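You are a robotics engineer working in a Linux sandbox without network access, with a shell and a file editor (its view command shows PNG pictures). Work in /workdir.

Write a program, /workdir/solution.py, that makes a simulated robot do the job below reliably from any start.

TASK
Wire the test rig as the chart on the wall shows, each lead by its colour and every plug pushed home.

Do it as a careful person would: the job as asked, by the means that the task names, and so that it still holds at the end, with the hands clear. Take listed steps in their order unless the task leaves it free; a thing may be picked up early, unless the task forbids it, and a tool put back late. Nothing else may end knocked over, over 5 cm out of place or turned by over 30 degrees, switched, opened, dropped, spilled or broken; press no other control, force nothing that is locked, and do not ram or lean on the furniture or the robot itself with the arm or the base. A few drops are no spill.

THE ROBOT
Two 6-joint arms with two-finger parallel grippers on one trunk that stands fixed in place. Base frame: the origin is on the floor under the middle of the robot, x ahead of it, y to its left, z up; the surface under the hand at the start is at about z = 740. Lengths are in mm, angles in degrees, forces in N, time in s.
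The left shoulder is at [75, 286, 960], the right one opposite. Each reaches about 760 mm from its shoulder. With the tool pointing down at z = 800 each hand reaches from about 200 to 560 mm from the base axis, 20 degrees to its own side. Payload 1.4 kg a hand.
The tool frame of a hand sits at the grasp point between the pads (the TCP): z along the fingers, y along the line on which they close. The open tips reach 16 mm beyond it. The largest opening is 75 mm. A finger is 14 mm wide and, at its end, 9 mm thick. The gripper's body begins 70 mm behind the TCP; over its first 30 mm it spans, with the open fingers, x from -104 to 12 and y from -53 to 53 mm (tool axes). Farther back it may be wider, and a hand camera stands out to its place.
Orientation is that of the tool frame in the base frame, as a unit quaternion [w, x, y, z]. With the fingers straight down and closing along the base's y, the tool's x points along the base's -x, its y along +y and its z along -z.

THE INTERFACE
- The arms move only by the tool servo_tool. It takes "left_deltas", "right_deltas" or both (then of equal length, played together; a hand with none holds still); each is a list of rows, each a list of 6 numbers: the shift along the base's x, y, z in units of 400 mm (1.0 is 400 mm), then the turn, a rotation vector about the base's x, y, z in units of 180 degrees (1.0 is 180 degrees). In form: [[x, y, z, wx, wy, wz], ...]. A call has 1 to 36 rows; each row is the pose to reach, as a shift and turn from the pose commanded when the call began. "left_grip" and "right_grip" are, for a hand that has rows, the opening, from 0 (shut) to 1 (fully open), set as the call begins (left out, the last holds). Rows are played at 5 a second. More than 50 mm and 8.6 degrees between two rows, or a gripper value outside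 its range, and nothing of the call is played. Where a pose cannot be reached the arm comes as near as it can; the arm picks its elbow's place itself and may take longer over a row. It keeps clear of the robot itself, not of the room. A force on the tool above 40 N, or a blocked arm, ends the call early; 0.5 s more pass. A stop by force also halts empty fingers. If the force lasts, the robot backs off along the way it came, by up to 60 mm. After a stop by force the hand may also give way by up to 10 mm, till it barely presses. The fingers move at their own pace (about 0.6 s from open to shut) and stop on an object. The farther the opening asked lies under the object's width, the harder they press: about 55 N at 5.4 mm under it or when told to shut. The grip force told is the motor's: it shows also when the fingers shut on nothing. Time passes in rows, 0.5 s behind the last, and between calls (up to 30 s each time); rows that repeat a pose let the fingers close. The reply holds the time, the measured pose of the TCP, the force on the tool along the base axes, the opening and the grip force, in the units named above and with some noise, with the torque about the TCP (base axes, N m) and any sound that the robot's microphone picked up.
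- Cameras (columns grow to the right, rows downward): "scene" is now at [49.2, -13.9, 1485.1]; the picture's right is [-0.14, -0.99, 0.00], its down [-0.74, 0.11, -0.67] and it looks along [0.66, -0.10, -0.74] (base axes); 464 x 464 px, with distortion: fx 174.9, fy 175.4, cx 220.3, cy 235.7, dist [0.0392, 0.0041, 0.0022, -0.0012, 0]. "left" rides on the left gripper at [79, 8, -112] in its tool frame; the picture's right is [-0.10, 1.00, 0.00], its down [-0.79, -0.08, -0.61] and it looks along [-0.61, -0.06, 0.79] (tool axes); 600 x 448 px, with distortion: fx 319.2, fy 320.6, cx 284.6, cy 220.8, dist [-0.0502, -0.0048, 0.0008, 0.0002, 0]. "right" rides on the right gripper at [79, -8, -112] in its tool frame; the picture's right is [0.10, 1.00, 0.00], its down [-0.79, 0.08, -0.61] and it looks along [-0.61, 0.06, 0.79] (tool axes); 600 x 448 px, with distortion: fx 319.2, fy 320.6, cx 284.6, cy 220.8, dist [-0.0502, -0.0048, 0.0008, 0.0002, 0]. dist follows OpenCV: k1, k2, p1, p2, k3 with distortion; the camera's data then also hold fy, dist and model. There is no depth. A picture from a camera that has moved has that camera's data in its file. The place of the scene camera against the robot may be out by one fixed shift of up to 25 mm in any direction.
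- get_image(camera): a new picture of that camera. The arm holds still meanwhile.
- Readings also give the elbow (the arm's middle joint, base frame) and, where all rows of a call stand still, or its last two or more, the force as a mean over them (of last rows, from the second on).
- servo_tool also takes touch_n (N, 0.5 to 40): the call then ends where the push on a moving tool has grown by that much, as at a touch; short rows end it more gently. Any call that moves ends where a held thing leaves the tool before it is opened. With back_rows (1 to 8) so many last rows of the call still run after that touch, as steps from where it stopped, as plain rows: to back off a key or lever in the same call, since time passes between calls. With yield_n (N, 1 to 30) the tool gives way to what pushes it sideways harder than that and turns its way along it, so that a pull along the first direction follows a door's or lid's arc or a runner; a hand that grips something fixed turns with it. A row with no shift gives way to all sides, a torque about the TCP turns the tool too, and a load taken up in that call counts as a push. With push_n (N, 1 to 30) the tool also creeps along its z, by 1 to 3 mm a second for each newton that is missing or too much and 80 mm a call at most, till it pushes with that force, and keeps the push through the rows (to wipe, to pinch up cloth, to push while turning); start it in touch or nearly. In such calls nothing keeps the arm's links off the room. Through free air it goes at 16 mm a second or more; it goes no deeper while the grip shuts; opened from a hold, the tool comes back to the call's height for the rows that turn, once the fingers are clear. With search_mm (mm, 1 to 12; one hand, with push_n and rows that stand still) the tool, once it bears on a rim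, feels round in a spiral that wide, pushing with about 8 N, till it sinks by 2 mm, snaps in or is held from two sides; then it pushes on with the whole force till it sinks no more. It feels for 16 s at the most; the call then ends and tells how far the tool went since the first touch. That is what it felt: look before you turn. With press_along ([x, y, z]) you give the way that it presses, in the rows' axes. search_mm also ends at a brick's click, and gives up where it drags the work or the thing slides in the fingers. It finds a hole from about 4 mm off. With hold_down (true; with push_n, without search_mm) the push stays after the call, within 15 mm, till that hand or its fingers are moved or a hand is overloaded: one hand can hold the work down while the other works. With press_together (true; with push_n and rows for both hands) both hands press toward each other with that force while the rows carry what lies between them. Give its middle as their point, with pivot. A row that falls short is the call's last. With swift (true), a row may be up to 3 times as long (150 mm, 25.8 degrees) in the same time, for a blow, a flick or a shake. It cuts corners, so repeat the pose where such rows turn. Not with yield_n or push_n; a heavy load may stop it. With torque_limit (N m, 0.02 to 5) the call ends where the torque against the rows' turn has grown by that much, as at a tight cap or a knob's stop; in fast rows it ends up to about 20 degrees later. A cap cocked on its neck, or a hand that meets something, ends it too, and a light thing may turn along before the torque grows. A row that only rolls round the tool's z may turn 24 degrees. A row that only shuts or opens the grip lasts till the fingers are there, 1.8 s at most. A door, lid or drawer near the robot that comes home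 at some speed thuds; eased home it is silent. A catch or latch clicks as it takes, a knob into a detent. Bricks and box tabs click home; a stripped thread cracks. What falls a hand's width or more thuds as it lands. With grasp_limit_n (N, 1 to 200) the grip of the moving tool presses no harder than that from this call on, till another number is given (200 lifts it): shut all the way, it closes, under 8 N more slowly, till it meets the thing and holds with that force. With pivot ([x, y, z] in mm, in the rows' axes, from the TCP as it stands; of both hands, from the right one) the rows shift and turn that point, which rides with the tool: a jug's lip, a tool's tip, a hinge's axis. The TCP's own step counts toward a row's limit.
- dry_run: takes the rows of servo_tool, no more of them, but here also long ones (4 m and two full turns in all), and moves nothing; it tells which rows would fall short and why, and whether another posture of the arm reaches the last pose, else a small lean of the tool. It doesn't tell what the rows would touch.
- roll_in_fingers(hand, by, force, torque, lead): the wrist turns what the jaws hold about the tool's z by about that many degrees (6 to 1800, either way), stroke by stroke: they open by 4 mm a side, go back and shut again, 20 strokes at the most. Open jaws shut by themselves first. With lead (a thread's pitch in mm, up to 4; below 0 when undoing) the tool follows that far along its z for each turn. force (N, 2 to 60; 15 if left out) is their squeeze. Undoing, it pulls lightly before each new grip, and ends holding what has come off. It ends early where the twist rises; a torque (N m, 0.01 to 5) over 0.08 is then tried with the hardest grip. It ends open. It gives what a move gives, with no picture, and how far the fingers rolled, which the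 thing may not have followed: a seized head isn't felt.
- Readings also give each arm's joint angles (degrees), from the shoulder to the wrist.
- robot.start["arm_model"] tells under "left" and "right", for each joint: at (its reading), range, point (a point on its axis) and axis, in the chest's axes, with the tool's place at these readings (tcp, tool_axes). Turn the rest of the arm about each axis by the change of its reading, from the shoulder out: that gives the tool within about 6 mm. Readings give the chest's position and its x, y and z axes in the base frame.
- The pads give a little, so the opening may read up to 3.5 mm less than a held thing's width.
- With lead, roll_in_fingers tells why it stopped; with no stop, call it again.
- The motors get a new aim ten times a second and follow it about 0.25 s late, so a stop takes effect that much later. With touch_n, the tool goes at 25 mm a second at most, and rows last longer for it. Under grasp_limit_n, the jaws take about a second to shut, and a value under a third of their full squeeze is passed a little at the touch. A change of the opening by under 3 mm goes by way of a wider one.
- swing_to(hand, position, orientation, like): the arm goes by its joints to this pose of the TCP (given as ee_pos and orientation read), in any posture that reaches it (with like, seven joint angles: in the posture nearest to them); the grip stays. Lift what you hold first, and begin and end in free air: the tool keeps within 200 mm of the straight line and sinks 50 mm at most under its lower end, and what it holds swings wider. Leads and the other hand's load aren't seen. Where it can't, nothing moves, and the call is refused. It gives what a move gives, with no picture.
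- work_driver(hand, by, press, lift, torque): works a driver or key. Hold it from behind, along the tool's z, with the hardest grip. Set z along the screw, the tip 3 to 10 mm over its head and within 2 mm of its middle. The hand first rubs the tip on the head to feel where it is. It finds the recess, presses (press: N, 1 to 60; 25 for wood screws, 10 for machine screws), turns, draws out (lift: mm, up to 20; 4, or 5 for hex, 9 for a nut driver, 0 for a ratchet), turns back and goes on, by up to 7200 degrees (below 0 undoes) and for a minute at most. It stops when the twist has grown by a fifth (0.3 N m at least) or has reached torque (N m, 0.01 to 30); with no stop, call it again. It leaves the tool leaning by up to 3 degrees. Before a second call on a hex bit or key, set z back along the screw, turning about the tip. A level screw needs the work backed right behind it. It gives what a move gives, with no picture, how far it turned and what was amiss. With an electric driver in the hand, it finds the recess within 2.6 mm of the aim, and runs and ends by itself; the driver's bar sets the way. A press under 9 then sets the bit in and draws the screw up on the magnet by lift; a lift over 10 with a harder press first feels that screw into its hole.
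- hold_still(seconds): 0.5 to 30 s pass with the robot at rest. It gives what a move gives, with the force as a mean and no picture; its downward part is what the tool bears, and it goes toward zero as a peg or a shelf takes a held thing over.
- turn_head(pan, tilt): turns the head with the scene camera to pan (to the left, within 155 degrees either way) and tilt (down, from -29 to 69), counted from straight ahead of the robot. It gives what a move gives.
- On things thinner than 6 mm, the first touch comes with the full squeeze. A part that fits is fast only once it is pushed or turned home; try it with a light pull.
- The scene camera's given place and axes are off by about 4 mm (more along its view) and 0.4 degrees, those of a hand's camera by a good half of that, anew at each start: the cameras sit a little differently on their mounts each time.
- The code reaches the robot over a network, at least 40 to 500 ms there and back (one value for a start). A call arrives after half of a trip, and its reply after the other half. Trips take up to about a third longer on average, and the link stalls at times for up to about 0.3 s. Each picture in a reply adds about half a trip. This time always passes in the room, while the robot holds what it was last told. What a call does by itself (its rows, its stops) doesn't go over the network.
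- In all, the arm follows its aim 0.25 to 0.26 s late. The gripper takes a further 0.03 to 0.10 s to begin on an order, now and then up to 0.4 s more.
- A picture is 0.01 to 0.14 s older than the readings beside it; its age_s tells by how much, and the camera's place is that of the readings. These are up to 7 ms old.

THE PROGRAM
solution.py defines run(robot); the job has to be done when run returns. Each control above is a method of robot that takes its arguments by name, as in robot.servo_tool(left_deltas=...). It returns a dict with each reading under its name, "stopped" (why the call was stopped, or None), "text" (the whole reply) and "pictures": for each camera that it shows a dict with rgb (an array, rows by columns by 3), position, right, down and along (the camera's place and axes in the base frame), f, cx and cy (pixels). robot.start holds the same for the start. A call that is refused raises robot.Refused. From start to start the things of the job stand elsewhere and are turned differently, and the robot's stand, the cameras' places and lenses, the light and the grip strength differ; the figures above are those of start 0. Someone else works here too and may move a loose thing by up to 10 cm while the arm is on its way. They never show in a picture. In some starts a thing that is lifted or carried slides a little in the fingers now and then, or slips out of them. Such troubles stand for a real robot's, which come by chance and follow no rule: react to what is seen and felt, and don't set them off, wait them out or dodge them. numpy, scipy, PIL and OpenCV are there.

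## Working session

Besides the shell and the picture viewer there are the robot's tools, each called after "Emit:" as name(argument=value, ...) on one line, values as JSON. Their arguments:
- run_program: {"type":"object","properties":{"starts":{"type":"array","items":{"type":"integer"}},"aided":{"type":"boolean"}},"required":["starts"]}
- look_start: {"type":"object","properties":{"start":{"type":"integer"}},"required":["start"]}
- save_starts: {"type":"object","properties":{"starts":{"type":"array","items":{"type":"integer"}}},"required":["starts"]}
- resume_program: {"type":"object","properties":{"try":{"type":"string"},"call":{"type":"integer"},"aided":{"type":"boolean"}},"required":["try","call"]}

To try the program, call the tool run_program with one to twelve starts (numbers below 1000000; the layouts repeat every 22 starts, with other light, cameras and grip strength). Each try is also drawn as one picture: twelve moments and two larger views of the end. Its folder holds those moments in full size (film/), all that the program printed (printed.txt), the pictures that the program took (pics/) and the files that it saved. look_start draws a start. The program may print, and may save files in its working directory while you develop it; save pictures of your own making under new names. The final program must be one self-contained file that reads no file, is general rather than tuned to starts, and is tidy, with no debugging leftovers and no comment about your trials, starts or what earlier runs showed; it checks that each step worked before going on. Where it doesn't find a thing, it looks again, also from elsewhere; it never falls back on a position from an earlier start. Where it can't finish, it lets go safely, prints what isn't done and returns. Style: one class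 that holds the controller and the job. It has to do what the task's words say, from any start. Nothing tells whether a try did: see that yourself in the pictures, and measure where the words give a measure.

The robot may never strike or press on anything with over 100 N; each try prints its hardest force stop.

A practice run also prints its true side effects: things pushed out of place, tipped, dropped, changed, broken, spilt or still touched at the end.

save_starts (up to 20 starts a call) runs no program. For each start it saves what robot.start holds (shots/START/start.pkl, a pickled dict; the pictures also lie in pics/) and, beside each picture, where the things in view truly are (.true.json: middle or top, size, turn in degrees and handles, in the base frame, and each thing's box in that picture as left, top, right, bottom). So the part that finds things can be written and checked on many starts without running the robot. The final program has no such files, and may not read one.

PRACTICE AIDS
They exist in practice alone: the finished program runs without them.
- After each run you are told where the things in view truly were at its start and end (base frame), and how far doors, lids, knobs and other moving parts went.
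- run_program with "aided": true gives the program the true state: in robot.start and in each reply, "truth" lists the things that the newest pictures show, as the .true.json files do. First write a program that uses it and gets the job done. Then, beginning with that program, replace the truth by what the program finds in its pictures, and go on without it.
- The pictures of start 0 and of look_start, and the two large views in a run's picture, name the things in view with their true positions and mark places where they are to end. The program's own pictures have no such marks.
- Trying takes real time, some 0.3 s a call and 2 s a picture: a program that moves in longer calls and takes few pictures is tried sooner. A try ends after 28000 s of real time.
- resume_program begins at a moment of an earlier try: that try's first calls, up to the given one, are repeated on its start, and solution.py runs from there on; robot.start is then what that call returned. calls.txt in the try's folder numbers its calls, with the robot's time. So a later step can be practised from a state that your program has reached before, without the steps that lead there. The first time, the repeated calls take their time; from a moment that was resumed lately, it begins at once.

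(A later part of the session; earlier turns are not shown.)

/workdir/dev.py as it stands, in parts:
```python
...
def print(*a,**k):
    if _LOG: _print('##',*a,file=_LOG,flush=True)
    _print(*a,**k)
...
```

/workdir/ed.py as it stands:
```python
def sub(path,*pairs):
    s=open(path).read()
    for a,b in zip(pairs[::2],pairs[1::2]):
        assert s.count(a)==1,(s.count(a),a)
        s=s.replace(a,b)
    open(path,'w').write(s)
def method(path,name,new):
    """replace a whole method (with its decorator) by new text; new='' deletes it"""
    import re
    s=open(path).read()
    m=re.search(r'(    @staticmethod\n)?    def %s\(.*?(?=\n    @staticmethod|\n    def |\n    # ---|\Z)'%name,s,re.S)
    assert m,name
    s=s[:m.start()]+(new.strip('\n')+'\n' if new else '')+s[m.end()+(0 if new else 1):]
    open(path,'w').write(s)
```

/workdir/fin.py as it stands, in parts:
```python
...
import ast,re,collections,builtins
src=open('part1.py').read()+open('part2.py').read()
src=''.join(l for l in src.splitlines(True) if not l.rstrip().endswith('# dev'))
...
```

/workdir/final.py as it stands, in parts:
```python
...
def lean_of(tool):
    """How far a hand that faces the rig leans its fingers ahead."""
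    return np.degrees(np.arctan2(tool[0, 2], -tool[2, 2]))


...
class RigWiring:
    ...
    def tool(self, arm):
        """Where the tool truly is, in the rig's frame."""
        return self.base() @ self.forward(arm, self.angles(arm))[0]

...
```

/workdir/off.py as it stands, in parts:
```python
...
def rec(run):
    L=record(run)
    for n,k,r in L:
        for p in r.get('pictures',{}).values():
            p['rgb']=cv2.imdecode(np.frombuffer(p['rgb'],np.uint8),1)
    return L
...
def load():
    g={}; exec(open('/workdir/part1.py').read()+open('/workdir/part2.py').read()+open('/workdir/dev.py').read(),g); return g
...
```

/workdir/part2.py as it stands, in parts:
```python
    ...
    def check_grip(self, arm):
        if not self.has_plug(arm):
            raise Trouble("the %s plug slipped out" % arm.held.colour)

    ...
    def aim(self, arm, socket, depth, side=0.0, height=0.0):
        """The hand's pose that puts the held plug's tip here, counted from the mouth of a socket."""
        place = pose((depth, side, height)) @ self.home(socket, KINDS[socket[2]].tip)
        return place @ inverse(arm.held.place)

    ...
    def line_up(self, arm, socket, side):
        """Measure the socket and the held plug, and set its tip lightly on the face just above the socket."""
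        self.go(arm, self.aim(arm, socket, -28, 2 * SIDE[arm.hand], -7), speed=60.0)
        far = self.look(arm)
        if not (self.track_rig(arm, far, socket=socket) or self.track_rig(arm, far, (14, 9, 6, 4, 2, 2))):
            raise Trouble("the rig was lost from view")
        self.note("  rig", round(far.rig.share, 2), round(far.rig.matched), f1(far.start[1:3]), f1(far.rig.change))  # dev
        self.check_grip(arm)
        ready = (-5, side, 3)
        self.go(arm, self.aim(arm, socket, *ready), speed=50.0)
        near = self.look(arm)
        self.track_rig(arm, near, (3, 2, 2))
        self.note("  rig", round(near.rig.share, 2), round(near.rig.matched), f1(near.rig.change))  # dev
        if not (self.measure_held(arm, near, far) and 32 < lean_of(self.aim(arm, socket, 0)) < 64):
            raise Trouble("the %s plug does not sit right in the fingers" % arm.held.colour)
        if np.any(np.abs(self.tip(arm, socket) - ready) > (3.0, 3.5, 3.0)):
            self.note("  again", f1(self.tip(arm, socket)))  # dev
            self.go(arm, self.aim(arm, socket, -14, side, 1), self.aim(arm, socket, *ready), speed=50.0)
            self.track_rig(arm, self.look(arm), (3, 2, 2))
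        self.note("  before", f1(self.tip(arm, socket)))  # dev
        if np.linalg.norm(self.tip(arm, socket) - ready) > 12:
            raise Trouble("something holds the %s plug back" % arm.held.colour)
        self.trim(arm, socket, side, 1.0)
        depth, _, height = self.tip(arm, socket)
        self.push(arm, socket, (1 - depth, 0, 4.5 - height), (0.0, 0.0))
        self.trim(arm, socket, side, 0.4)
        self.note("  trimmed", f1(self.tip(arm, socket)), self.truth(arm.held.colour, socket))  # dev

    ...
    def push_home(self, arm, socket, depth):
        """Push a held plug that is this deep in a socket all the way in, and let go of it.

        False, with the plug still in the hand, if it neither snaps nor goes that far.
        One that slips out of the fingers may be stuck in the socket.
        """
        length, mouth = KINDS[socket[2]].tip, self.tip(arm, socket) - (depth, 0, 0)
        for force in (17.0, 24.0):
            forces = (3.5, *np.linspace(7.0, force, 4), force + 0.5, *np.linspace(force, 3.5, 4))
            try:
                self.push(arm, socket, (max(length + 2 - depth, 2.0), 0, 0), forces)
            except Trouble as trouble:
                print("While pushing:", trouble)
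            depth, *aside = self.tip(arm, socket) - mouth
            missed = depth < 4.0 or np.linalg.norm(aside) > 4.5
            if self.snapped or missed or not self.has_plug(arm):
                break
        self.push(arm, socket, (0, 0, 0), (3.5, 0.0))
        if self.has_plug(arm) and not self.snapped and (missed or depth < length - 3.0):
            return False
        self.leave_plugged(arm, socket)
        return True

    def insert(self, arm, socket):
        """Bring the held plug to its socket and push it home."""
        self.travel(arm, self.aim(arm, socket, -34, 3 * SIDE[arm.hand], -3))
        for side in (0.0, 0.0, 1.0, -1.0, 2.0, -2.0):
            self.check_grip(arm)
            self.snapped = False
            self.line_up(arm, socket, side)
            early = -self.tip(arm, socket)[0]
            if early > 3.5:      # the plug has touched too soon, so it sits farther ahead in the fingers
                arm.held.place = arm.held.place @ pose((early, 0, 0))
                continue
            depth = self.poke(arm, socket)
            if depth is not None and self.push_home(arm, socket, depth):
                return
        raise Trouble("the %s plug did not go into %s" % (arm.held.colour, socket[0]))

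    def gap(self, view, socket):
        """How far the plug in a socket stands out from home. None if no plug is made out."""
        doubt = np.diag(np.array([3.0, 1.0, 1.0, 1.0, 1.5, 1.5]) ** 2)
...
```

View /workdir/tmp/a.png

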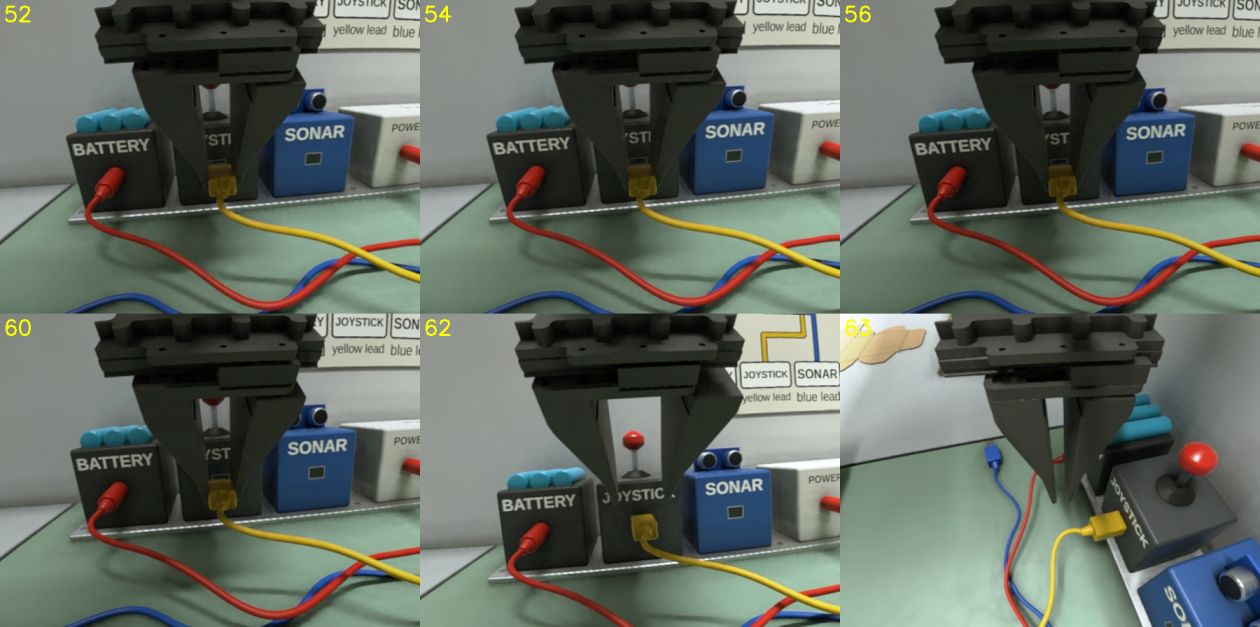

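```bash
cd /workdir && cat off.py | head -30; cat > tmp/q2.py <<'E'
import glob,re,numpy as np,pickle,sys
from scipy.spatial.transform import Rotation as R
def record(d):
    L=[]
    for f in sorted(glob.glob(d+'/rec*.pkl')): L+=pickle.load(open(f,'rb'))
    return L
out=[]
for f in sorted(glob.glob('runs/03[2-5]*/log.txt')+glob.glob('runs/04[1478]*/log.txt')):
    L=open(f).read().split('\n'); rec=None; job=''
    for i,l in enumerate(L):
        if '=====' in l: job=' '.join(l.split('=====')[1].split()[:2])
        if 'push 17.5' in l:
            snapped='snap' in L[i-1] or 'snap' in L[i-2] or 'snap' in L[i-3]
            if rec is None: rec=record(f[:-8])
            n=int(l.split('/')[0]); 
            if n>=len(rec): continue
            name,k,r=rec[n]; h='left' if 'left_deltas' in k else 'right'
            w,x,y,z=r[h+'_orientation']; M=R.from_quat([x,y,z,w]).as_matrix()
            lean=np.degrees(np.arctan2(M[0,2],-M[2,2]))
            nxt=L[i+1:i+4]
            res='snap17' if snapped else 'snap24' if 'snap' in nxt[0] else 'stop' if '##' in nxt[0] else 'no24' if '24.5' in nxt[0] else 'missed'
            after=[m for m in L[i+1:i+7] if ' gap ' in m or ' rig ' in m][:1]
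            again='width' in L[i-2] or 'width' in L[i-3]
            out.append((res,lean,f[5:-8],job,again,l.split('17.5')[1].strip(),(after[0].split()[2] if after and after[0].split()[1][-1].isdigit() else after[0].split()[1]) if after else ''))
pickle.dump(out,open('tmp/q2.pkl','wb'))
import collections
print(collections.Counter(o[0] for o in out))
for res in ('snap17','snap24','no24','stop','missed'):
    print(res,np.percentile([o[1] for o in out if o[0]==res],[0,1,5,50,95,100]).round(1))
for o in out:
    if o[0] in('snap24','no24','stop'): print(o[0],round(o[1]),*o[2:])
E
python tmp/q2.py | cut -c1-150
```

```text
import pickle, numpy as np, cv2, importlib, sys
np.set_printoptions(precision=2,suppress=True,linewidth=170)
class Fake:
    class Refused(Exception): pass
    def __init__(s,start): s.start=start
def start(n): return pickle.load(open(f'/workdir/shots/{n}/start.pkl','rb'))
def record(run):
    import glob
    return [x for f in sorted(glob.glob(f'/workdir/runs/{run}/rec*.pkl')) for x in pickle.load(open(f,'rb'))]
def rec(run):
    L=record(run)
    for n,k,r in L:
        for p in r.get('pictures',{}).values():
            p['rgb']=cv2.imdecode(np.frombuffer(p['rgb'],np.uint8),1)
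    return L
class Replay:
    """answers picture requests from a record, in order"""
    class Refused(Exception): pass
    def __init__(s,run):
        s.L=rec(run); s.start=s.L[0][2]; s.i=0
        s.pics=[i for i,(n,k,r) in enumerate(s.L) if n=='get_image']; s.k=0
    def turn_head(s,**k): pass
    def get_image(s,camera):
        i=s.pics[s.k]; s.k+=1; s.i=i
        assert s.L[i][1]['camera']==camera,(s.L[i][1],camera)
        return s.L[i][2]
    def sync(s,w,k=None):
        if k is not None: s.k=k
        i=s.pics[s.k]; c=s.L[i][1]['camera']
        for j in range(i,-1,-1):
Counter({'snap17': 1093, 'no24': 184, 'snap24': 20, 'stop': 18, 'missed': 5})
snap17 [33.9 37.  41.1 44.8 49.3 63.9]
snap24 [41.4 41.6 42.3 44.7 56.5 57. ]
no24 [35.3 37.5 42.4 47.4 51.4 60.1]
stop [31.2 31.2 31.4 37.4 44.6 47.6]
missed [39.6 39.6 39.6 41.  47.7 48.4]
no24 49 032_start76 red BATTERY False [13.4 -0.4 -0.7] T[441 322 781] -90.0 93 gap
no24 43 032_start76 white USB False [6.5 1.5 -3.3] T[435 -129 780] -87.0 90 rig
no24 51 032_start76 white USB False [7.2 1.6 -8.3] T[435 -128 777] -88.0 98 gap
no24 47 032_start76 purple SOUND True [13.1 -0.4 -0.8] gap
no24 47 032_start76 green SERVO True [11.8 -1.1 -0.5] T[445 -258 782] -88.0 89 gap
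no24 47 032_start76 white USB True [8.1 -0.0 -0.8] T[444 -130 781] -90.0 92 gap
no24 51 032_start78 red BATTERY True [8.7 0.9 -0.3] T[544 322 781] -89.0 92 gap
snap24 56 032_start78 yellow JOYSTICK False [11.0 0.8 -6.1] T[544 240 780] -91.0 97 gap
no24 51 032_start78 yellow JOYSTICK True [11.5 0.4 -0.8] T[545 240 781] -90.0 92 gap
no24 55 032_start78 purple SOUND False [9.9 2.1 -9.4] rig
no24 52 032_start78 purple SOUND False [17.9 -0.7 -5.4] gap
no24 48 032_start79 yellow JOYSTICK True [12.1 0.7 -0.3] T[445 190 781] -91.0 92 gap
no24 48 032_start79 red BATTERY False [3.5 -0.8 -9.7] T[439 272 776] -93.0 105 rig
no24 48 032_start79 red BATTERY False [4.7 0.1 -8.2] T[440 272 776] -93.0 107 rig
no24 45 032_start79 red BATTERY False [5.1 -0.1 -8.1] T[440 272 777] -93.0 105 rig
no24 43 032_start79 red BATTERY False [5.3 0.0 -7.0] T[440 272 778] -92.0 101 rig
no24 49 032_start79 red BATTERY False [5.6 -0.1 -9.6] T[440 272 776] -93.0 105 
no24 50 032_start79 white CAMERA True [7.5 0.3 -0.9] T[444 -390 780] -91.0 95 gap
snap24 57 032_start79 green SERVO False [7.5 -0.0 -5.1] T[442 -307 779] -91.0 99 gap
no24 50 032_start79 green SERVO True [12.3 -0.0 -0.0] T[446 -308 781] -90.0 92 gap
snap24 56 032_start79 green D False [10.2 -1.3 -4.6] T[443 -140 779] -89.0 98 gap
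no24 46 032_start80 red POWER True [8.8 -0.2 -0.8] T[444 70 782] -91.0 90 gap
no24 50 032_start80 purple SOUND True [13.2 -1.1 -0.3] gap
snap24 48 032_start81 purple SPEAKER False [8.8 2.3 -4.7] gap
no24 53 032_start81 green SERVO True [11.4 -0.3 -0.8] T[495 -258 781] -90.0 92 gap
no24 50 032_start82 red POWER True [7.1 2.0 -0.9] T[444 20 782] -91.0 90 gap
no24 47 032_start82 white CAMERA True [7.8 0.1 -0.6] T[443 -390 781] -91.0 93 gap
no24 47 032_start82 white USB True [8.1 -0.3 -0.4] T[443 -180 781] -89.0 93 gap
no24 45 032_start83 white CAMERA True [7.6 0.6 -0.4] T[543 -389 780] -91.0 95 gap
stop 37 032_start85 yellow JOYSTICK False [12.7 0.4 -0.8] T[444 240 783] -91.0 88 gap
no24 46 032_start85 red POWER True [8.4 -0.3 -0.8] T[444 70 781] -91.0 93 gap
no24 49 032_start86 red POWER True [8.8 0.0 -0.1] T[444 70 782] -90.0 90 gap
snap24 53 032_start87 yellow JOYSTICK False [10.3 -0.2 -5.8] T[543 240 779] -90.0 97 gap
no24 47 032_start87 yellow JOYSTICK True [11.9 0.1 -0.3] T[545 240 781] -91.0 92 gap
snap24 53 033_start66 green SERVO False [10.0 0.1 -5.9] T[542 -308 779] -90.0 98 gap
no24 46 033_start66 green SERVO True [11.9 -0.5 -0.4] T[545 -308 781] -89.0 91 gap
no24 56 033_start67 yellow JOYSTICK False [9.5 -0.7 -8.6] T[490 290 777] -90.0 103 rig
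no24 49 033_start68 white CAMERA True [8.0 0.2 -0.5] T[494 -390 781] -90.0 92 gap
no24 45 033_start69 white CAMERA True [7.6 1.0 -0.1] T[493 -440 781] -91.0 92 gap
no24 48 033_start70 yellow JOYSTICK True [12.3 0.2 -0.2] T[495 140 782] -90.0 91 gap
no24 49 033_start71 yellow JOYSTICK True [12.0 0.5 -0.6] T[495 140 782] -90.0 89 gap
no24 47 033_start71 red POWER False [12.9 1.1 -0.3] T[491 -30 782] -90.0 91 gap
snap24 44 033_start72 purple SPEAKER False [13.0 -0.1 -3.0] gap
snap24 55 033_start73 yellow JOYSTICK False [10.1 -0.0 -6.3] T[492 240 779] -90.0 98 gap
no24 46 033_start73 red POWER False [12.7 0.8 -0.6] T[491 71 782] -91.0 89 gap
no24 47 033_start73 white CAMERA True [8.0 0.4 -0.7] T[494 -340 782] -91.0 88 gap
no24 50 033_start74 red BATTERY True [8.7 1.4 -0.6] T[493 222 781] -90.0 94 gap
no24 46 033_start74 white CAMERA True [6.8 -0.3 -0.2] T[493 -440 780] -90.0 95 gap
no24 46 033_start74 green SERVO True [12.3 0.6 -0.4] T[495 -358 782] -91.0 89 gap
no24 46 033_start74 purple SPEAKER True [12.9 -0.1 -0.4] gap
no24 51 033_start74 yellow B True [13.1 -0.9 -0.2] T[495 -110 782] -91.0 89 gap
no24 47 033_start84 yellow JOYSTICK True [11.6 0.2 -0.1] T[496 140 782] -90.0 90 gap
no24 49 033_start84 white CAMERA True [8.4 0.5 -0.3] T[493 -440 783] -91.0 86 gap
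no24 51 034_start100 red BATTERY True [9.9 -1.2 0.6] T[543 322 781] -90.0 93 gap
stop 39 034_start102 yellow JOYSTICK False [14.3 -0.3 1.0] T[444 240 782] -90.0 90 gap
no24 43 034_start102 red POWER False [12.2 0.2 0.2] T[442 70 782] -91.0 90 gap
no24 51 034_start103 red BATTERY True [9.2 -0.3 0.0] T[494 322 781] -90.0 92 gap
snap24 44 034_start104 purple SOUND False [12.1 -0.2 -1.9] gap
no24 47 034_start104 purple SOUND True [12.6 0.6 -1.0] gap
no24 47 034_start104 white USB True [9.0 -0.8 -0.6] T[443 -180 782] -89.0 90 gap
no24 45 034_start107 red BATTERY False [14.8 0.5 -0.7] T[439 322 781] -90.0 91 rig
no24 44 034_start107 red BATTERY False [14.7 0.6 -1.1] T[438 322 782] -90.0 89 rig
stop 44 034_start107 red BATTERY False [14.1 0.3 -1.4] T[438 322 783] -89.0 87 rig
no24 48 034_start107 red BATTERY False [16.1 0.1 0.2] T[440 322 782] -89.0 90 gap
stop 37 034_start107 yellow JOYSTICK False [14.3 -0.0 0.3] T[442 240 782] -90.0 90 gap
snap24 41 034_start107 blue SONAR False [8.3 -0.6 0.8] T[442 158 779] -91.0 97 gap
no24 46 034_start107 blue SONAR True [11.8 -0.4 -0.5] T[445 158 781] -91.0 92 gap
no24 47 034_start107 purple SOUND False [16.4 -1.2 -1.6] rig
no24 47 034_start107 purple SOUND False [16.4 -1.2 -2.2] rig
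no24 49 034_start107 purple SOUND False [16.2 -1.5 -1.2] gap
no24 48 034_start107 green SERVO True [12.0 -0.2 -0.7] T[446 -258 781] -89.0 92 gap
no24 47 034_start108 red BATTERY False [15.1 -0.0 0.3] T[441 321 783] -89.0 87 gap
stop 48 034_start108 red POWER False [14.0 1.2 -2.8] T[439 70 782] -90.0 91 rig
no24 48 034_start108 red POWER False [13.5 1.2 -2.8] T[440 70 782] -89.0 90 rig
no24 50 034_start108 red POWER False [13.6 0.4 -2.0] T[440 70 782] -89.0 91 gap
no24 48 034_start108 green SERVO True [12.6 -0.3 -0.2] T[445 -258 782] -89.0 90 gap
snap24 45 034_start108 purple SPEAKER False [14.1 -0.7 -0.4] gap
no24 48 034_start108 purple SPEAKER True [13.1 -0.2 -0.7] gap
no24 50 034_start108 yellow B True [13.4 1.0 -0.3] T[445 -10 781] -91.0 92 gap
no24 52 034_start94 blue SONAR True [11.9 1.9 -0.5] T[445 58 782] -91.0 89 gap
no24 52 034_start94 yellow JOYSTICK True [12.3 1.4 -0.2] T[446 140 782] -90.0 90 gap
no24 54 034_start94 red BATTERY True [9.9 0.8 -0.9] T[444 222 782] -90.0 90 gap
no24 48 034_start94 white CAMERA True [7.4 -0.6 -0.2] T[443 -440 782] -90.0 88 gap
no24 47 034_start99 red POWER True [9.1 1.0 -0.5] T[444 70 782] -90.0 90 gap
snap24 44 034_start99 purple SPEAKER False [16.2 0.1 -0.3] gap
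no24 47 034_start99 purple SPEAKER True [13.4 0.1 -0.1] gap
no24 48 034_start99 purple SOUND True [13.5 0.1 -0.3] gap
no24 48 034_start99 green SERVO True [12.4 0.5 -0.2] T[446 -258 783] -90.0 88 gap
no24 47 035_start111 red POWER False [14.5 1.5 -3.4] T[490 120 781] -91.0 92 gap
no24 47 035_start112 red BATTERY False [13.9 0.4 -0.6] T[492 272 782] -90.0 90 gap
no24 46 035_start112 red POWER False [14.5 0.8 0.1] T[492 20 781] -91.0 93 gap
no24 48 035_start113 red POWER True [10.3 0.2 -0.5] T[494 -30 783] -90.0 88 gap
no24 47 035_start114 red POWER False [13.0 1.1 -0.1] T[492 -30 782] -90.0 90 gap
no24 51 035_start114 purple SOUND True [12.9 0.4 -0.6] gap
no24 42 035_start115 purple SPEAKER True [13.1 -1.2 -0.8] gap
no24 42 035_start115 white CAMERA True [7.8 -0.9 -0.6] T[494 -440 783] -90.0 86 gap
no24 41 035_start115 green SERVO True [12.2 -0.3 -0.7] T[495 -358 783] -90.0 88 gap
no24 47 035_start117 white CAMERA True [8.1 -0.0 -0.7] T[494 -340 782] -91.0 89 gap
no24 45 035_start117 purple SPEAKER False [17.7 0.2 -1.5] gap
no24 47 035_start117 green SERVO True [12.3 -0.2 -0.6] T[496 -258 782] -89.0 89 gap
no24 46 035_start118 white CAMERA True [7.7 -0.6 -0.7] T[494 -440 783] -90.0 87 gap
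no24 47 035_start119 red POWER True [9.6 0.2 -0.7] T[544 70 782] -90.0 89 gap
no24 46 035_start127 red POWER False [13.2 1.2 0.1] T[541 20 783] -90.0 88 gap
no24 41 035_start127 white USB False [10.9 -0.3 -1.4] T[538 -180 782] -89.0 89 gap
no24 49 035_start127 yellow B True [12.1 0.7 0.1] T[545 -60 782] -90.0 91 gap
no24 49 035_start128 white CAMERA True [8.3 0.8 -0.2] T[493 -440 782] -91.0 88 gap
no24 49 035_start128 white USB True [8.0 -0.0 -0.5] T[493 -230 782] -90.0 91 gap
no24 46 035_start131 red BATTERY False [12.4 -0.3 0.6] T[542 322 782] -90.0 90 gap
no24 48 041_start133 red POWER True [9.1 0.3 -0.3] T[494 120 782] -91.0 89 gap
snap24 44 041_start133 purple SPEAKER False [10.2 0.4 -4.3] gap
no24 48 041_start135 yellow B True [12.2 0.1 0.2] T[495 -110 783] -90.0 88 gap
no24 48 041_start138 blue SONAR False [17.8 -1.8 -0.5] T[441 58 781] -91.0 92 gap
no24 48 041_start138 yellow JOYSTICK False [18.1 -1.3 -1.3] T[439 140 781] -90.0 92 gap
no24 45 041_start140 yellow JOYSTICK False [9.4 1.7 -3.2] T[490 140 788] -90.0 73 rig
no24 50 041_start140 yellow JOYSTICK True [11.8 1.0 -0.8] T[495 140 782] -90.0 91 gap
no24 46 041_start140 white CAMERA True [7.9 0.2 -0.4] T[494 -440 783] -91.0 87 gap
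no24 47 041_start140 green SERVO True [11.9 -0.0 -0.4] T[496 -358 782] -90.0 89 gap
no24 50 041_start146 purple SOUND True [13.6 -0.2 -0.6] gap
no24 50 041_start148 blue SONAR True [12.1 -0.5 -0.3] T[445 108 782] -89.0 90 gap
snap24 45 041_start148 purple SPEAKER False [12.1 0.6 -0.4] gap
no24 43 041_start148 purple SOUND False [11.2 0.1 -2.6] gap
no24 46 041_start148 purple SOUND True [11.1 -0.6 -2.7] gap
no24 46 041_start148 purple SOUND True [11.2 -0.3 -1.6] gap
stop 40 041_start148 green SERVO False [4.2 0.8 -5.5] T[442 -308 777] -90.0 103 rig
no24 46 041_start148 white USB True [8.0 -0.1 -0.7] T[444 -180 782] -89.0 90 gap
no24 46 041_start151 red POWER True [9.3 -0.6 -0.5] T[444 70 781] -91.0 92 gap
no24 43 041_start151 red BATTERY False [11.8 0.4 -0.6] T[438 322 782] -90.0 91 gap
stop 38 041_start151 yellow JOYSTICK False [13.3 -0.0 1.6] T[443 240 782] -90.0 91 gap
no24 49 041_start151 purple SOUND False [19.1 -1.4 -1.0] gap
no24 50 041_start152 red POWER True [8.6 0.1 0.1] T[444 70 781] -90.0 92 gap
snap24 46 041_start152 purple SOUND False [16.2 -0.5 -1.7] gap
no24 47 041_start152 purple SOUND True [13.5 0.2 -0.5] gap
no24 50 041_start152 yellow B True [12.6 1.0 -0.1] T[445 -10 781] -90.0 92 gap
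no24 41 041_start164 purple SOUND False [4.0 -1.1 -3.6] rig
no24 48 041_start164 white USB True [9.4 -0.4 -0.7] T[444 -130 782] -90.0 90 gap
no24 49 044_start160 red POWER False [12.9 2.0 -0.1] T[441 -30 783] -90.0 88 gap
no24 48 044_start160 white CAMERA True [8.0 -0.0 -0.6] T[444 -440 782] -90.0 90 gap
no24 46 044_start162 white CAMERA True [7.9 -0.1 -0.6] T[494 -440 783] -90.0 88 gap
no24 47 044_start162 purple SPEAKER True [13.5 -0.6 0.3] gap
no24 47 044_start162 purple SOUND True [13.0 -0.4 -0.2] gap
no24 47 044_start165 purple SOUND False [17.1 -0.1 -1.7] gap
snap24 43 044_start167 blue A False [7.3 1.2 2.8] T[441 -19 779] -91.0 97 gap
no24 46 044_start170 purple SOUND False [12.1 -0.1 -3.1] gap
no24 47 044_start170 purple SOUND True [10.7 -1.4 -1.0] gap
no24 47 044_start170 purple SOUND True [10.7 -0.7 -0.7] gap
no24 41 044_start170 white USB False [10.8 -0.2 -2.1] T[438 -180 782] -89.0 90 gap
no24 51 044_start170 red BATTERY False [13.0 1.0 -2.0] T[438 272 782] -89.0 90 gap
no24 48 044_start170 white CAMERA True [7.8 0.6 -0.8] T[443 -390 783] -91.0 86 gap
no24 45 044_start173 red BATTERY False [15.1 0.9 -0.1] T[441 322 782] -90.0 91 gap
stop 38 044_start173 yellow JOYSTICK False [13.3 0.4 0.1] T[443 240 782] -91.0 90 gap
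no24 49 044_start173 purple SOUND False [18.2 -1.0 -1.9] gap
no24 50 044_start174 red POWER True [8.8 0.5 -0.3] T[444 70 782] -90.0 90 gap
no24 46 044_start174 purple SPEAKER False [16.8 -0.1 0.1] gap
no24 50 044_start174 yellow B True [12.1 0.9 0.2] T[445 -10 782] -91.0 91 gap
no24 47 044_start174 green D True [13.3 0.1 -0.6] T[445 -90 782] -89.0 91 gap
no24 47 044_start174 white USB True [8.7 -0.4 -0.5] T[443 -130 782] -89.0 90 gap
no24 47 044_start184 white CAMERA True [7.5 0.6 -0.5] T[493 -439 783] -92.0 87 gap
no24 49 044_start196 red POWER True [9.6 0.4 -0.3] T[444 70 782] -90.0 90 gap
no24 50 044_start196 yellow B True [12.8 0.2 -0.6] T[446 -10 782] -90.0 91 gap
no24 49 044_start208 purple SOUND False [15.9 -0.9 -1.4] gap
no24 48 047_start179 yellow B True [12.3 -0.4 -0.2] T[495 -110 783] -90.0 88 gap
no24 46 047_start179 white CAMERA True [8.0 -0.4 -0.1] T[494 -440 783] -91.0 88 gap
no24 60 047_start188 red POWER False [26.5 -0.9 25.9] T[559 110 811] -90.0 99 
no24 46 047_start190 red POWER True [8.6 0.1 0.0] T[444 70 782] -90.0 90 gap
no24 46 047_start190 blue A True [11.3 1.1 -0.7] T[445 31 782] -91.0 89 gap
no24 49 047_start191 red POWER True [9.4 1.0 -0.4] T[494 70 782] -90.0 91 gap
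no24 51 047_start191 purple SOUND False [18.1 -1.0 -0.6] gap
stop 42 047_start192 red BATTERY False [9.1 1.0 -0.1] T[441 272 785] -89.0 83 gap
stop 42 047_start192 purple SOUND False [8.5 -1.1 -3.4] rig
no24 47 047_start192 white USB True [8.4 -0.2 -0.4] T[444 -180 781] -89.0 92 gap
snap24 42 047_start194 white USB False [0.9 -0.3 -4.5] T[491 -230 777] -88.0 104 gap
no24 49 047_start194 white USB True [7.9 0.5 0.1] T[493 -230 780] -90.0 95 gap
no24 43 047_start195 red BATTERY False [14.7 0.3 -0.7] T[440 322 782] -89.0 89 gap
stop 36 047_start195 yellow JOYSTICK False [13.3 0.1 1.2] T[443 240 783] -90.0 88 gap
no24 44 047_start214 purple SOUND False [12.8 -0.2 -0.5] gap
no24 46 047_start214 purple SOUND True [11.4 -0.1 -1.7] gap
no24 46 047_start214 purple SOUND True [10.9 -0.1 -1.2] gap
no24 47 047_start214 green SERVO True [11.8 1.2 -0.6] T[445 -307 781] -91.0 92 gap
stop 41 047_start214 purple SOUND False [5.8 -0.2 -5.8] rig
no24 43 047_start214 purple SOUND False [6.4 -0.5 -5.2] rig
no24 43 047_start214 purple SOUND False [7.9 -0.2 -4.8] rig
no24 47 047_start214 white USB True [8.3 -0.3 -0.2] T[443 -180 781] -89.0 93 gap
no24 50 047_start230 red BATTERY False [14.4 0.0 0.3] T[441 322 782] -89.0 89 gap
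snap24 42 047_start240 purple SOUND False [6.8 -0.6 -4.2] gap
no24 50 047_start240 purple SPEAKER False [25.4 -5.6 5.6] gap
no24 51 048_start188 red BATTERY True [8.9 -0.5 -1.0] T[544 322 781] -90.0 91 gap
no24 51 048_start188 red POWER False [14.2 1.0 -1.4] T[541 70 782] -90.0 91 gap
no24 51 048_start188 white CAMERA True [8.5 1.1 -0.7] T[543 -340 783] -90.0 86 gap
no24 49 048_start188 white USB False [12.6 -1.3 -2.4] T[538 -130 782] -89.0 90 gap
no24 52 048_start210 red POWER True [9.6 0.9 -0.2] T[544 70 782] -90.0 90 gap
no24 51 048_start210 green SERVO True [11.7 -0.9 -0.4] T[545 -258 782] -89.0 90 gap
no24 46 048_start210 purple SPEAKER False [15.0 0.7 -1.4] gap
no24 50 048_start210 purple SOUND False [15.6 -0.7 -3.4] gap
no24 46 048_start232 purple SPEAKER False [16.1 1.3 -1.1] gap
no24 49 048_start232 purple SOUND False [15.9 0.0 -2.5] gap
no24 51 048_start236 red POWER True [9.9 0.7 0.1] T[444 20 782] -90.0 91 gap
no24 50 048_start236 red BATTERY False [13.3 1.1 -1.5] T[436 272 783] -90.0 87 gap
no24 47 048_start236 purple SOUND True [13.0 0.4 -0.4] gap
no24 40 048_start239 blue SONAR False [7.4 -0.1 -4.0] T[439 159 774] -92.0 112 rig
no24 38 048_start239 blue SONAR False [7.9 0.0 -2.3] T[439 159 773] -91.0 114 rig
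no24 37 048_start239 blue SONAR False [8.6 -0.1 -2.1] T[439 159 773] -92.0 115 rig
no24 35 048_start239 blue SONAR False [9.6 -0.1 -1.1] T[440 159 773] -91.0 114 rig
no24 45 048_start239 yellow JOYSTICK True [12.7 0.8 -1.1] T[445 240 782] -91.0 90 gap
no24 50 048_start250 red BATTERY True [8.4 0.4 -1.4] T[494 222 782] -90.0 90 gap
no24 47 048_start258 white USB True [8.5 -0.1 -0.6] T[444 -180 781] -90.0 91 gap
no24 44 048_start261 red BATTERY False [14.1 0.6 -0.5] T[441 322 782] -89.0 89 gap
no24 45 048_start261 yellow JOYSTICK True [11.8 -0.5 -0.8] T[445 240 782] -90.0 89 gap
no24 47 048_start261 purple SOUND False [18.1 -0.9 -1.8] gap
snap24 46 048_start274 red POWER False [11.6 1.3 -1.7] T[440 70 779] -89.0 98 gap
no24 50 048_start274 red POWER True [8.8 1.0 -0.0] T[443 70 781] -90.0 94 gap
no24 45 048_start274 purple SOUND False [15.6 -0.4 -1.8] gap
no24 44 048_start283 red BATTERY False [12.5 0.1 -0.9] T[437 322 781] -90.0 92 gap
stop 31 048_start283 yellow JOYSTICK False [10.3 0.1 0.6] T[438 240 783] -90.0 87 rig
stop 31 048_start283 yellow JOYSTICK False [10.1 0.3 0.0] T[438 240 784] -90.0 86 rig
stop 32 048_start283 yellow JOYSTICK False [10.3 0.6 -0.7] T[439 240 784] -90.0 86 rig
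stop 34 048_start283 yellow JOYSTICK False [11.5 0.3 0.0] T[439 240 783] -90.0 87 rig
stop 35 048_start283 yellow JOYSTICK False [11.4 0.3 -0.3] T[440 240 783] -89.0 87 gap
no24 49 048_start283 purple SOUND True [13.2 -0.1 -0.1] gap
no24 43 048_start305 red BATTERY False [13.6 -0.1 -0.4] T[437 322 783] -88.0 88 gap
stop 37 048_start305 yellow JOYSTICK False [12.3 -0.4 1.0] T[442 240 782] -90.0 90 gap
snap24 43 048_start305 purple SPEAKER False [10.2 0.4 -2.2] gap
no24 51 048_start305 purple SOUND False [19.4 -0.5 0.4] gap
```

```bash
cd /workdir && awk '/===== blue SONAR/{p=1} /===== blue A/{p=0} p' runs/048_start239/log.txt | cut -c1-130 | head -48; grep -n "=====\|##" runs/048_start239/log.txt | cut -c1-120
```

```text
 248/ 68 ===== blue SONAR clock 457.2 real 514
 250/ 69 seen blue [-101 418] [('[-101 427]', 96, '[1.15 0.00]')]
 250/ 69 taking blue left [0 -45 0] 
 252/ 70   hover ('[-103.2 426.8 -35.2]', 95, '[1.03 0.87]')
 254/ 71   at [-103.1 427.2 -34.8] 95 0.85 miss [-0.4 0.9 13.1]
 256/ 72   at [-102.9 427.1 -35.1] 95 0.88 miss [-0.5 0.3 0.0]
 257/ 72   width 15.5 49.6
 261/ 73   rig 0.81 644 [-0.8 0.2] [0.0 -0.3 -0.4 -0.0 0.0 0.1]
 263/ 74   rig 0.87 507 [0.3 0.2 -0.1 0.0 -0.0 0.0]
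 263/ 74   held 0.86 37 [0.0 6.4 -0.8]
 263/ 74   again [-4.5 0.5 9.1]
 265/ 75   before [-5.1 -0.0 3.8]
 266/ 75   push 0.0 [0.9 0.4 4.8] T[433 159 779] -90.0 111
 266/ 75   trimmed [0.9 0.4 4.8] T[433 159 779] -90.0 111
 267/ 75   push 3.5 [1.5 0.5 4.6] T[434 159 780] -91.0 111
 268/ 75   push 3.5 [5.5 0.2 -1.3] T[438 158 774] -91.0 109
 269/ 75   push 17.5 [7.4 -0.1 -4.0] T[439 159 774] -92.0 112
 270/ 75   push 24.5 [8.1 -0.3 -4.9] T[440 159 773] -93.0 114
 271/ 75   push 3.5 [9.0 -0.1 -4.5] T[439 159 773] -92.0 113
 273/ 76   rig 0.87 640 [-0.2 0.2] [-0.2 -0.6 -0.4 -0.1 0.1 -0.0]
 275/ 77   rig 0.91 527 [0.1 0.5 0.2 0.1 -0.0 0.0]
 275/ 77   held 0.75 38 [-0.0 2.5 -3.2]
 275/ 77   again [-5.9 -0.8 7.1]
 277/ 78   before [-3.8 0.0 3.0]
 278/ 78   push 0.0 [1.3 0.2 3.5] T[432 158 777] -90.0 114
 278/ 78   trimmed [1.3 0.2 3.5] T[432 158 777] -90.0 114
 279/ 78   push 3.5 [2.8 -0.2 4.4] T[434 158 779] -90.0 115
 280/ 78   push 3.5 [7.3 0.3 -1.7] T[438 158 773] -91.0 113
 281/ 78   push 17.5 [7.9 0.0 -2.3] T[439 159 773] -91.0 114
 282/ 78   push 24.5 [8.5 0.1 -3.0] T[439 159 773] -92.0 114
 283/ 78   push 3.5 [8.4 0.4 -2.8] T[438 159 773] -92.0 114
 285/ 79   rig 0.91 639 [-0.2 0.0] [-0.2 -0.6 -0.3 -0.1 0.0 0.0]
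 287/ 80   rig 0.86 484 [0.4 0.4 0.2 0.0 -0.1 0.1]
 287/ 80   held 0.74 42 [0.0 0.7 -0.5]
 287/ 80   before [-5.0 -0.0 3.4]
 290/ 80   push 0.0 [1.5 0.5 4.7] T[432 159 778] -90.0 117
 293/ 80   trimmed [1.4 0.8 3.8] T[432 160 777] -90.0 116
 294/ 80   push 3.5 [3.8 1.1 5.1] T[435 160 779] -90.0 117
 295/ 80   push 3.5 [8.3 0.1 -2.0] T[440 158 772] -91.0 116
 296/ 80   push 17.5 [8.6 -0.1 -2.1] T[439 159 773] -92.0 115
 297/ 80   push 24.5 [8.8 -0.2 -3.0] T[439 159 773] -92.0 115
 298/ 80   push 3.5 [8.1 0.1 -2.9] T[438 159 772] -92.0 115
 300/ 81   rig 0.91 704 [0.0 0.0] [-0.2 -0.4 -0.2 -0.1 0.0 0.0]
 302/ 82   rig 0.89 517 [0.1 0.4 0.2 0.1 -0.0 0.0]
 302/ 82   held 0.78 42 [0.0 0.6 -1.3]
 302/ 82   before [-7.3 -1.3 4.2]
 303/ 82   push 0.0 [1.2 -0.4 5.0] T[431 158 778] -90.0 118
 304/ 82   trimmed [0.7 -1.3 3.9] T[430 157 777] -90.0 118
3:  31/ 13 ===== red POWER clock 53.1 real 53
13:## While leaning the hand: the arm was stopped: stopped in row 5 (left hand): the force on the tool passed its limit 
30:  76/ 26 ===== red BATTERY clock 128.4 real 148
102:## red plug for BATTERY: the red plug did not go into BATTERY
103: 168/ 47 ===== red BATTERY clock 300.1 real 349
123: 197/ 54 ===== yellow B clock 355.0 real 406
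143: 222/ 61 ===== yellow JOYSTICK clock 404.1 real 460
163: 248/ 68 ===== blue SONAR clock 457.2 real 514
234:## blue plug for SONAR: the blue plug did not go into SONAR
235:## While laying a plug down: the arm was stopped: stopped in row 1 (left hand): the force on the tool passed its lim
236: 336/ 86 ===== blue SONAR clock 626.8 real 739
243:## blue plug for SONAR: the arm was stopped: stopped in row 1 (left hand): the force on the tool passed its limit at
244: 355/ 91 ===== blue A clock 654.7 real 773
266: 386/100 ===== purple SPEAKER clock 705.5 real 833
286: 413/107 ===== purple SOUND clock 759.0 real 900
306: 440/114 ===== white CAMERA clock 813.7 real 969
329: 474/124 ===== white USB clock 882.6 real 1053
349: 499/131 ===== green SERVO clock 931.2 real 1105
394: 573/151 ===== green D clock 1060.3 real 1233
414: 600/158 ===== blue SONAR clock 1114.0 real 1285
486: 695/188 ===== yellow JOYSTICK clock 1287.7 real 1457
520:## All plugs are home.
521:## clock 1371.2 calls 739 pics 204 real 1534
```

```bash
cd /workdir && cat > tmp/e1.py <<'E'
from ed import *
sub('part2.py','''        for force in (17.0, 24.0):
''','''        steep = lean_of(self.tool(arm)) < 40      # then the fingers may bear on the box
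        for force in (17.0,) if steep else (17.0, 24.0):
''')
sub('part2.py','and 32 < lean_of(self.aim(arm, socket, 0)) < 64','and 35 < lean_of(self.aim(arm, socket, 0)) < 64')
sub('part2.py','''        for side in (0.0, 0.0, 1.0, -1.0, 2.0, -2.0):
            self.check_grip(arm)
''','''        jams = 0
        for side in (0.0, 0.0, 1.0, -1.0, 2.0, -2.0):
            self.check_grip(arm)
''')
sub('part2.py','''            if depth is not None and self.push_home(arm, socket, depth):
                return
''','''            if depth is not None and self.push_home(arm, socket, depth):
                return
            jams += depth is not None
            if jams == 3:
                break
''')
E
PYTHONPATH=. python tmp/e1.py && python fin.py && cp final.py solution.py && cp final.py old/final_049.py && grep -c "# dev\|self.note" solution.py
```

```text
1938 lines; over 100: 106 over 110: 0
0
```

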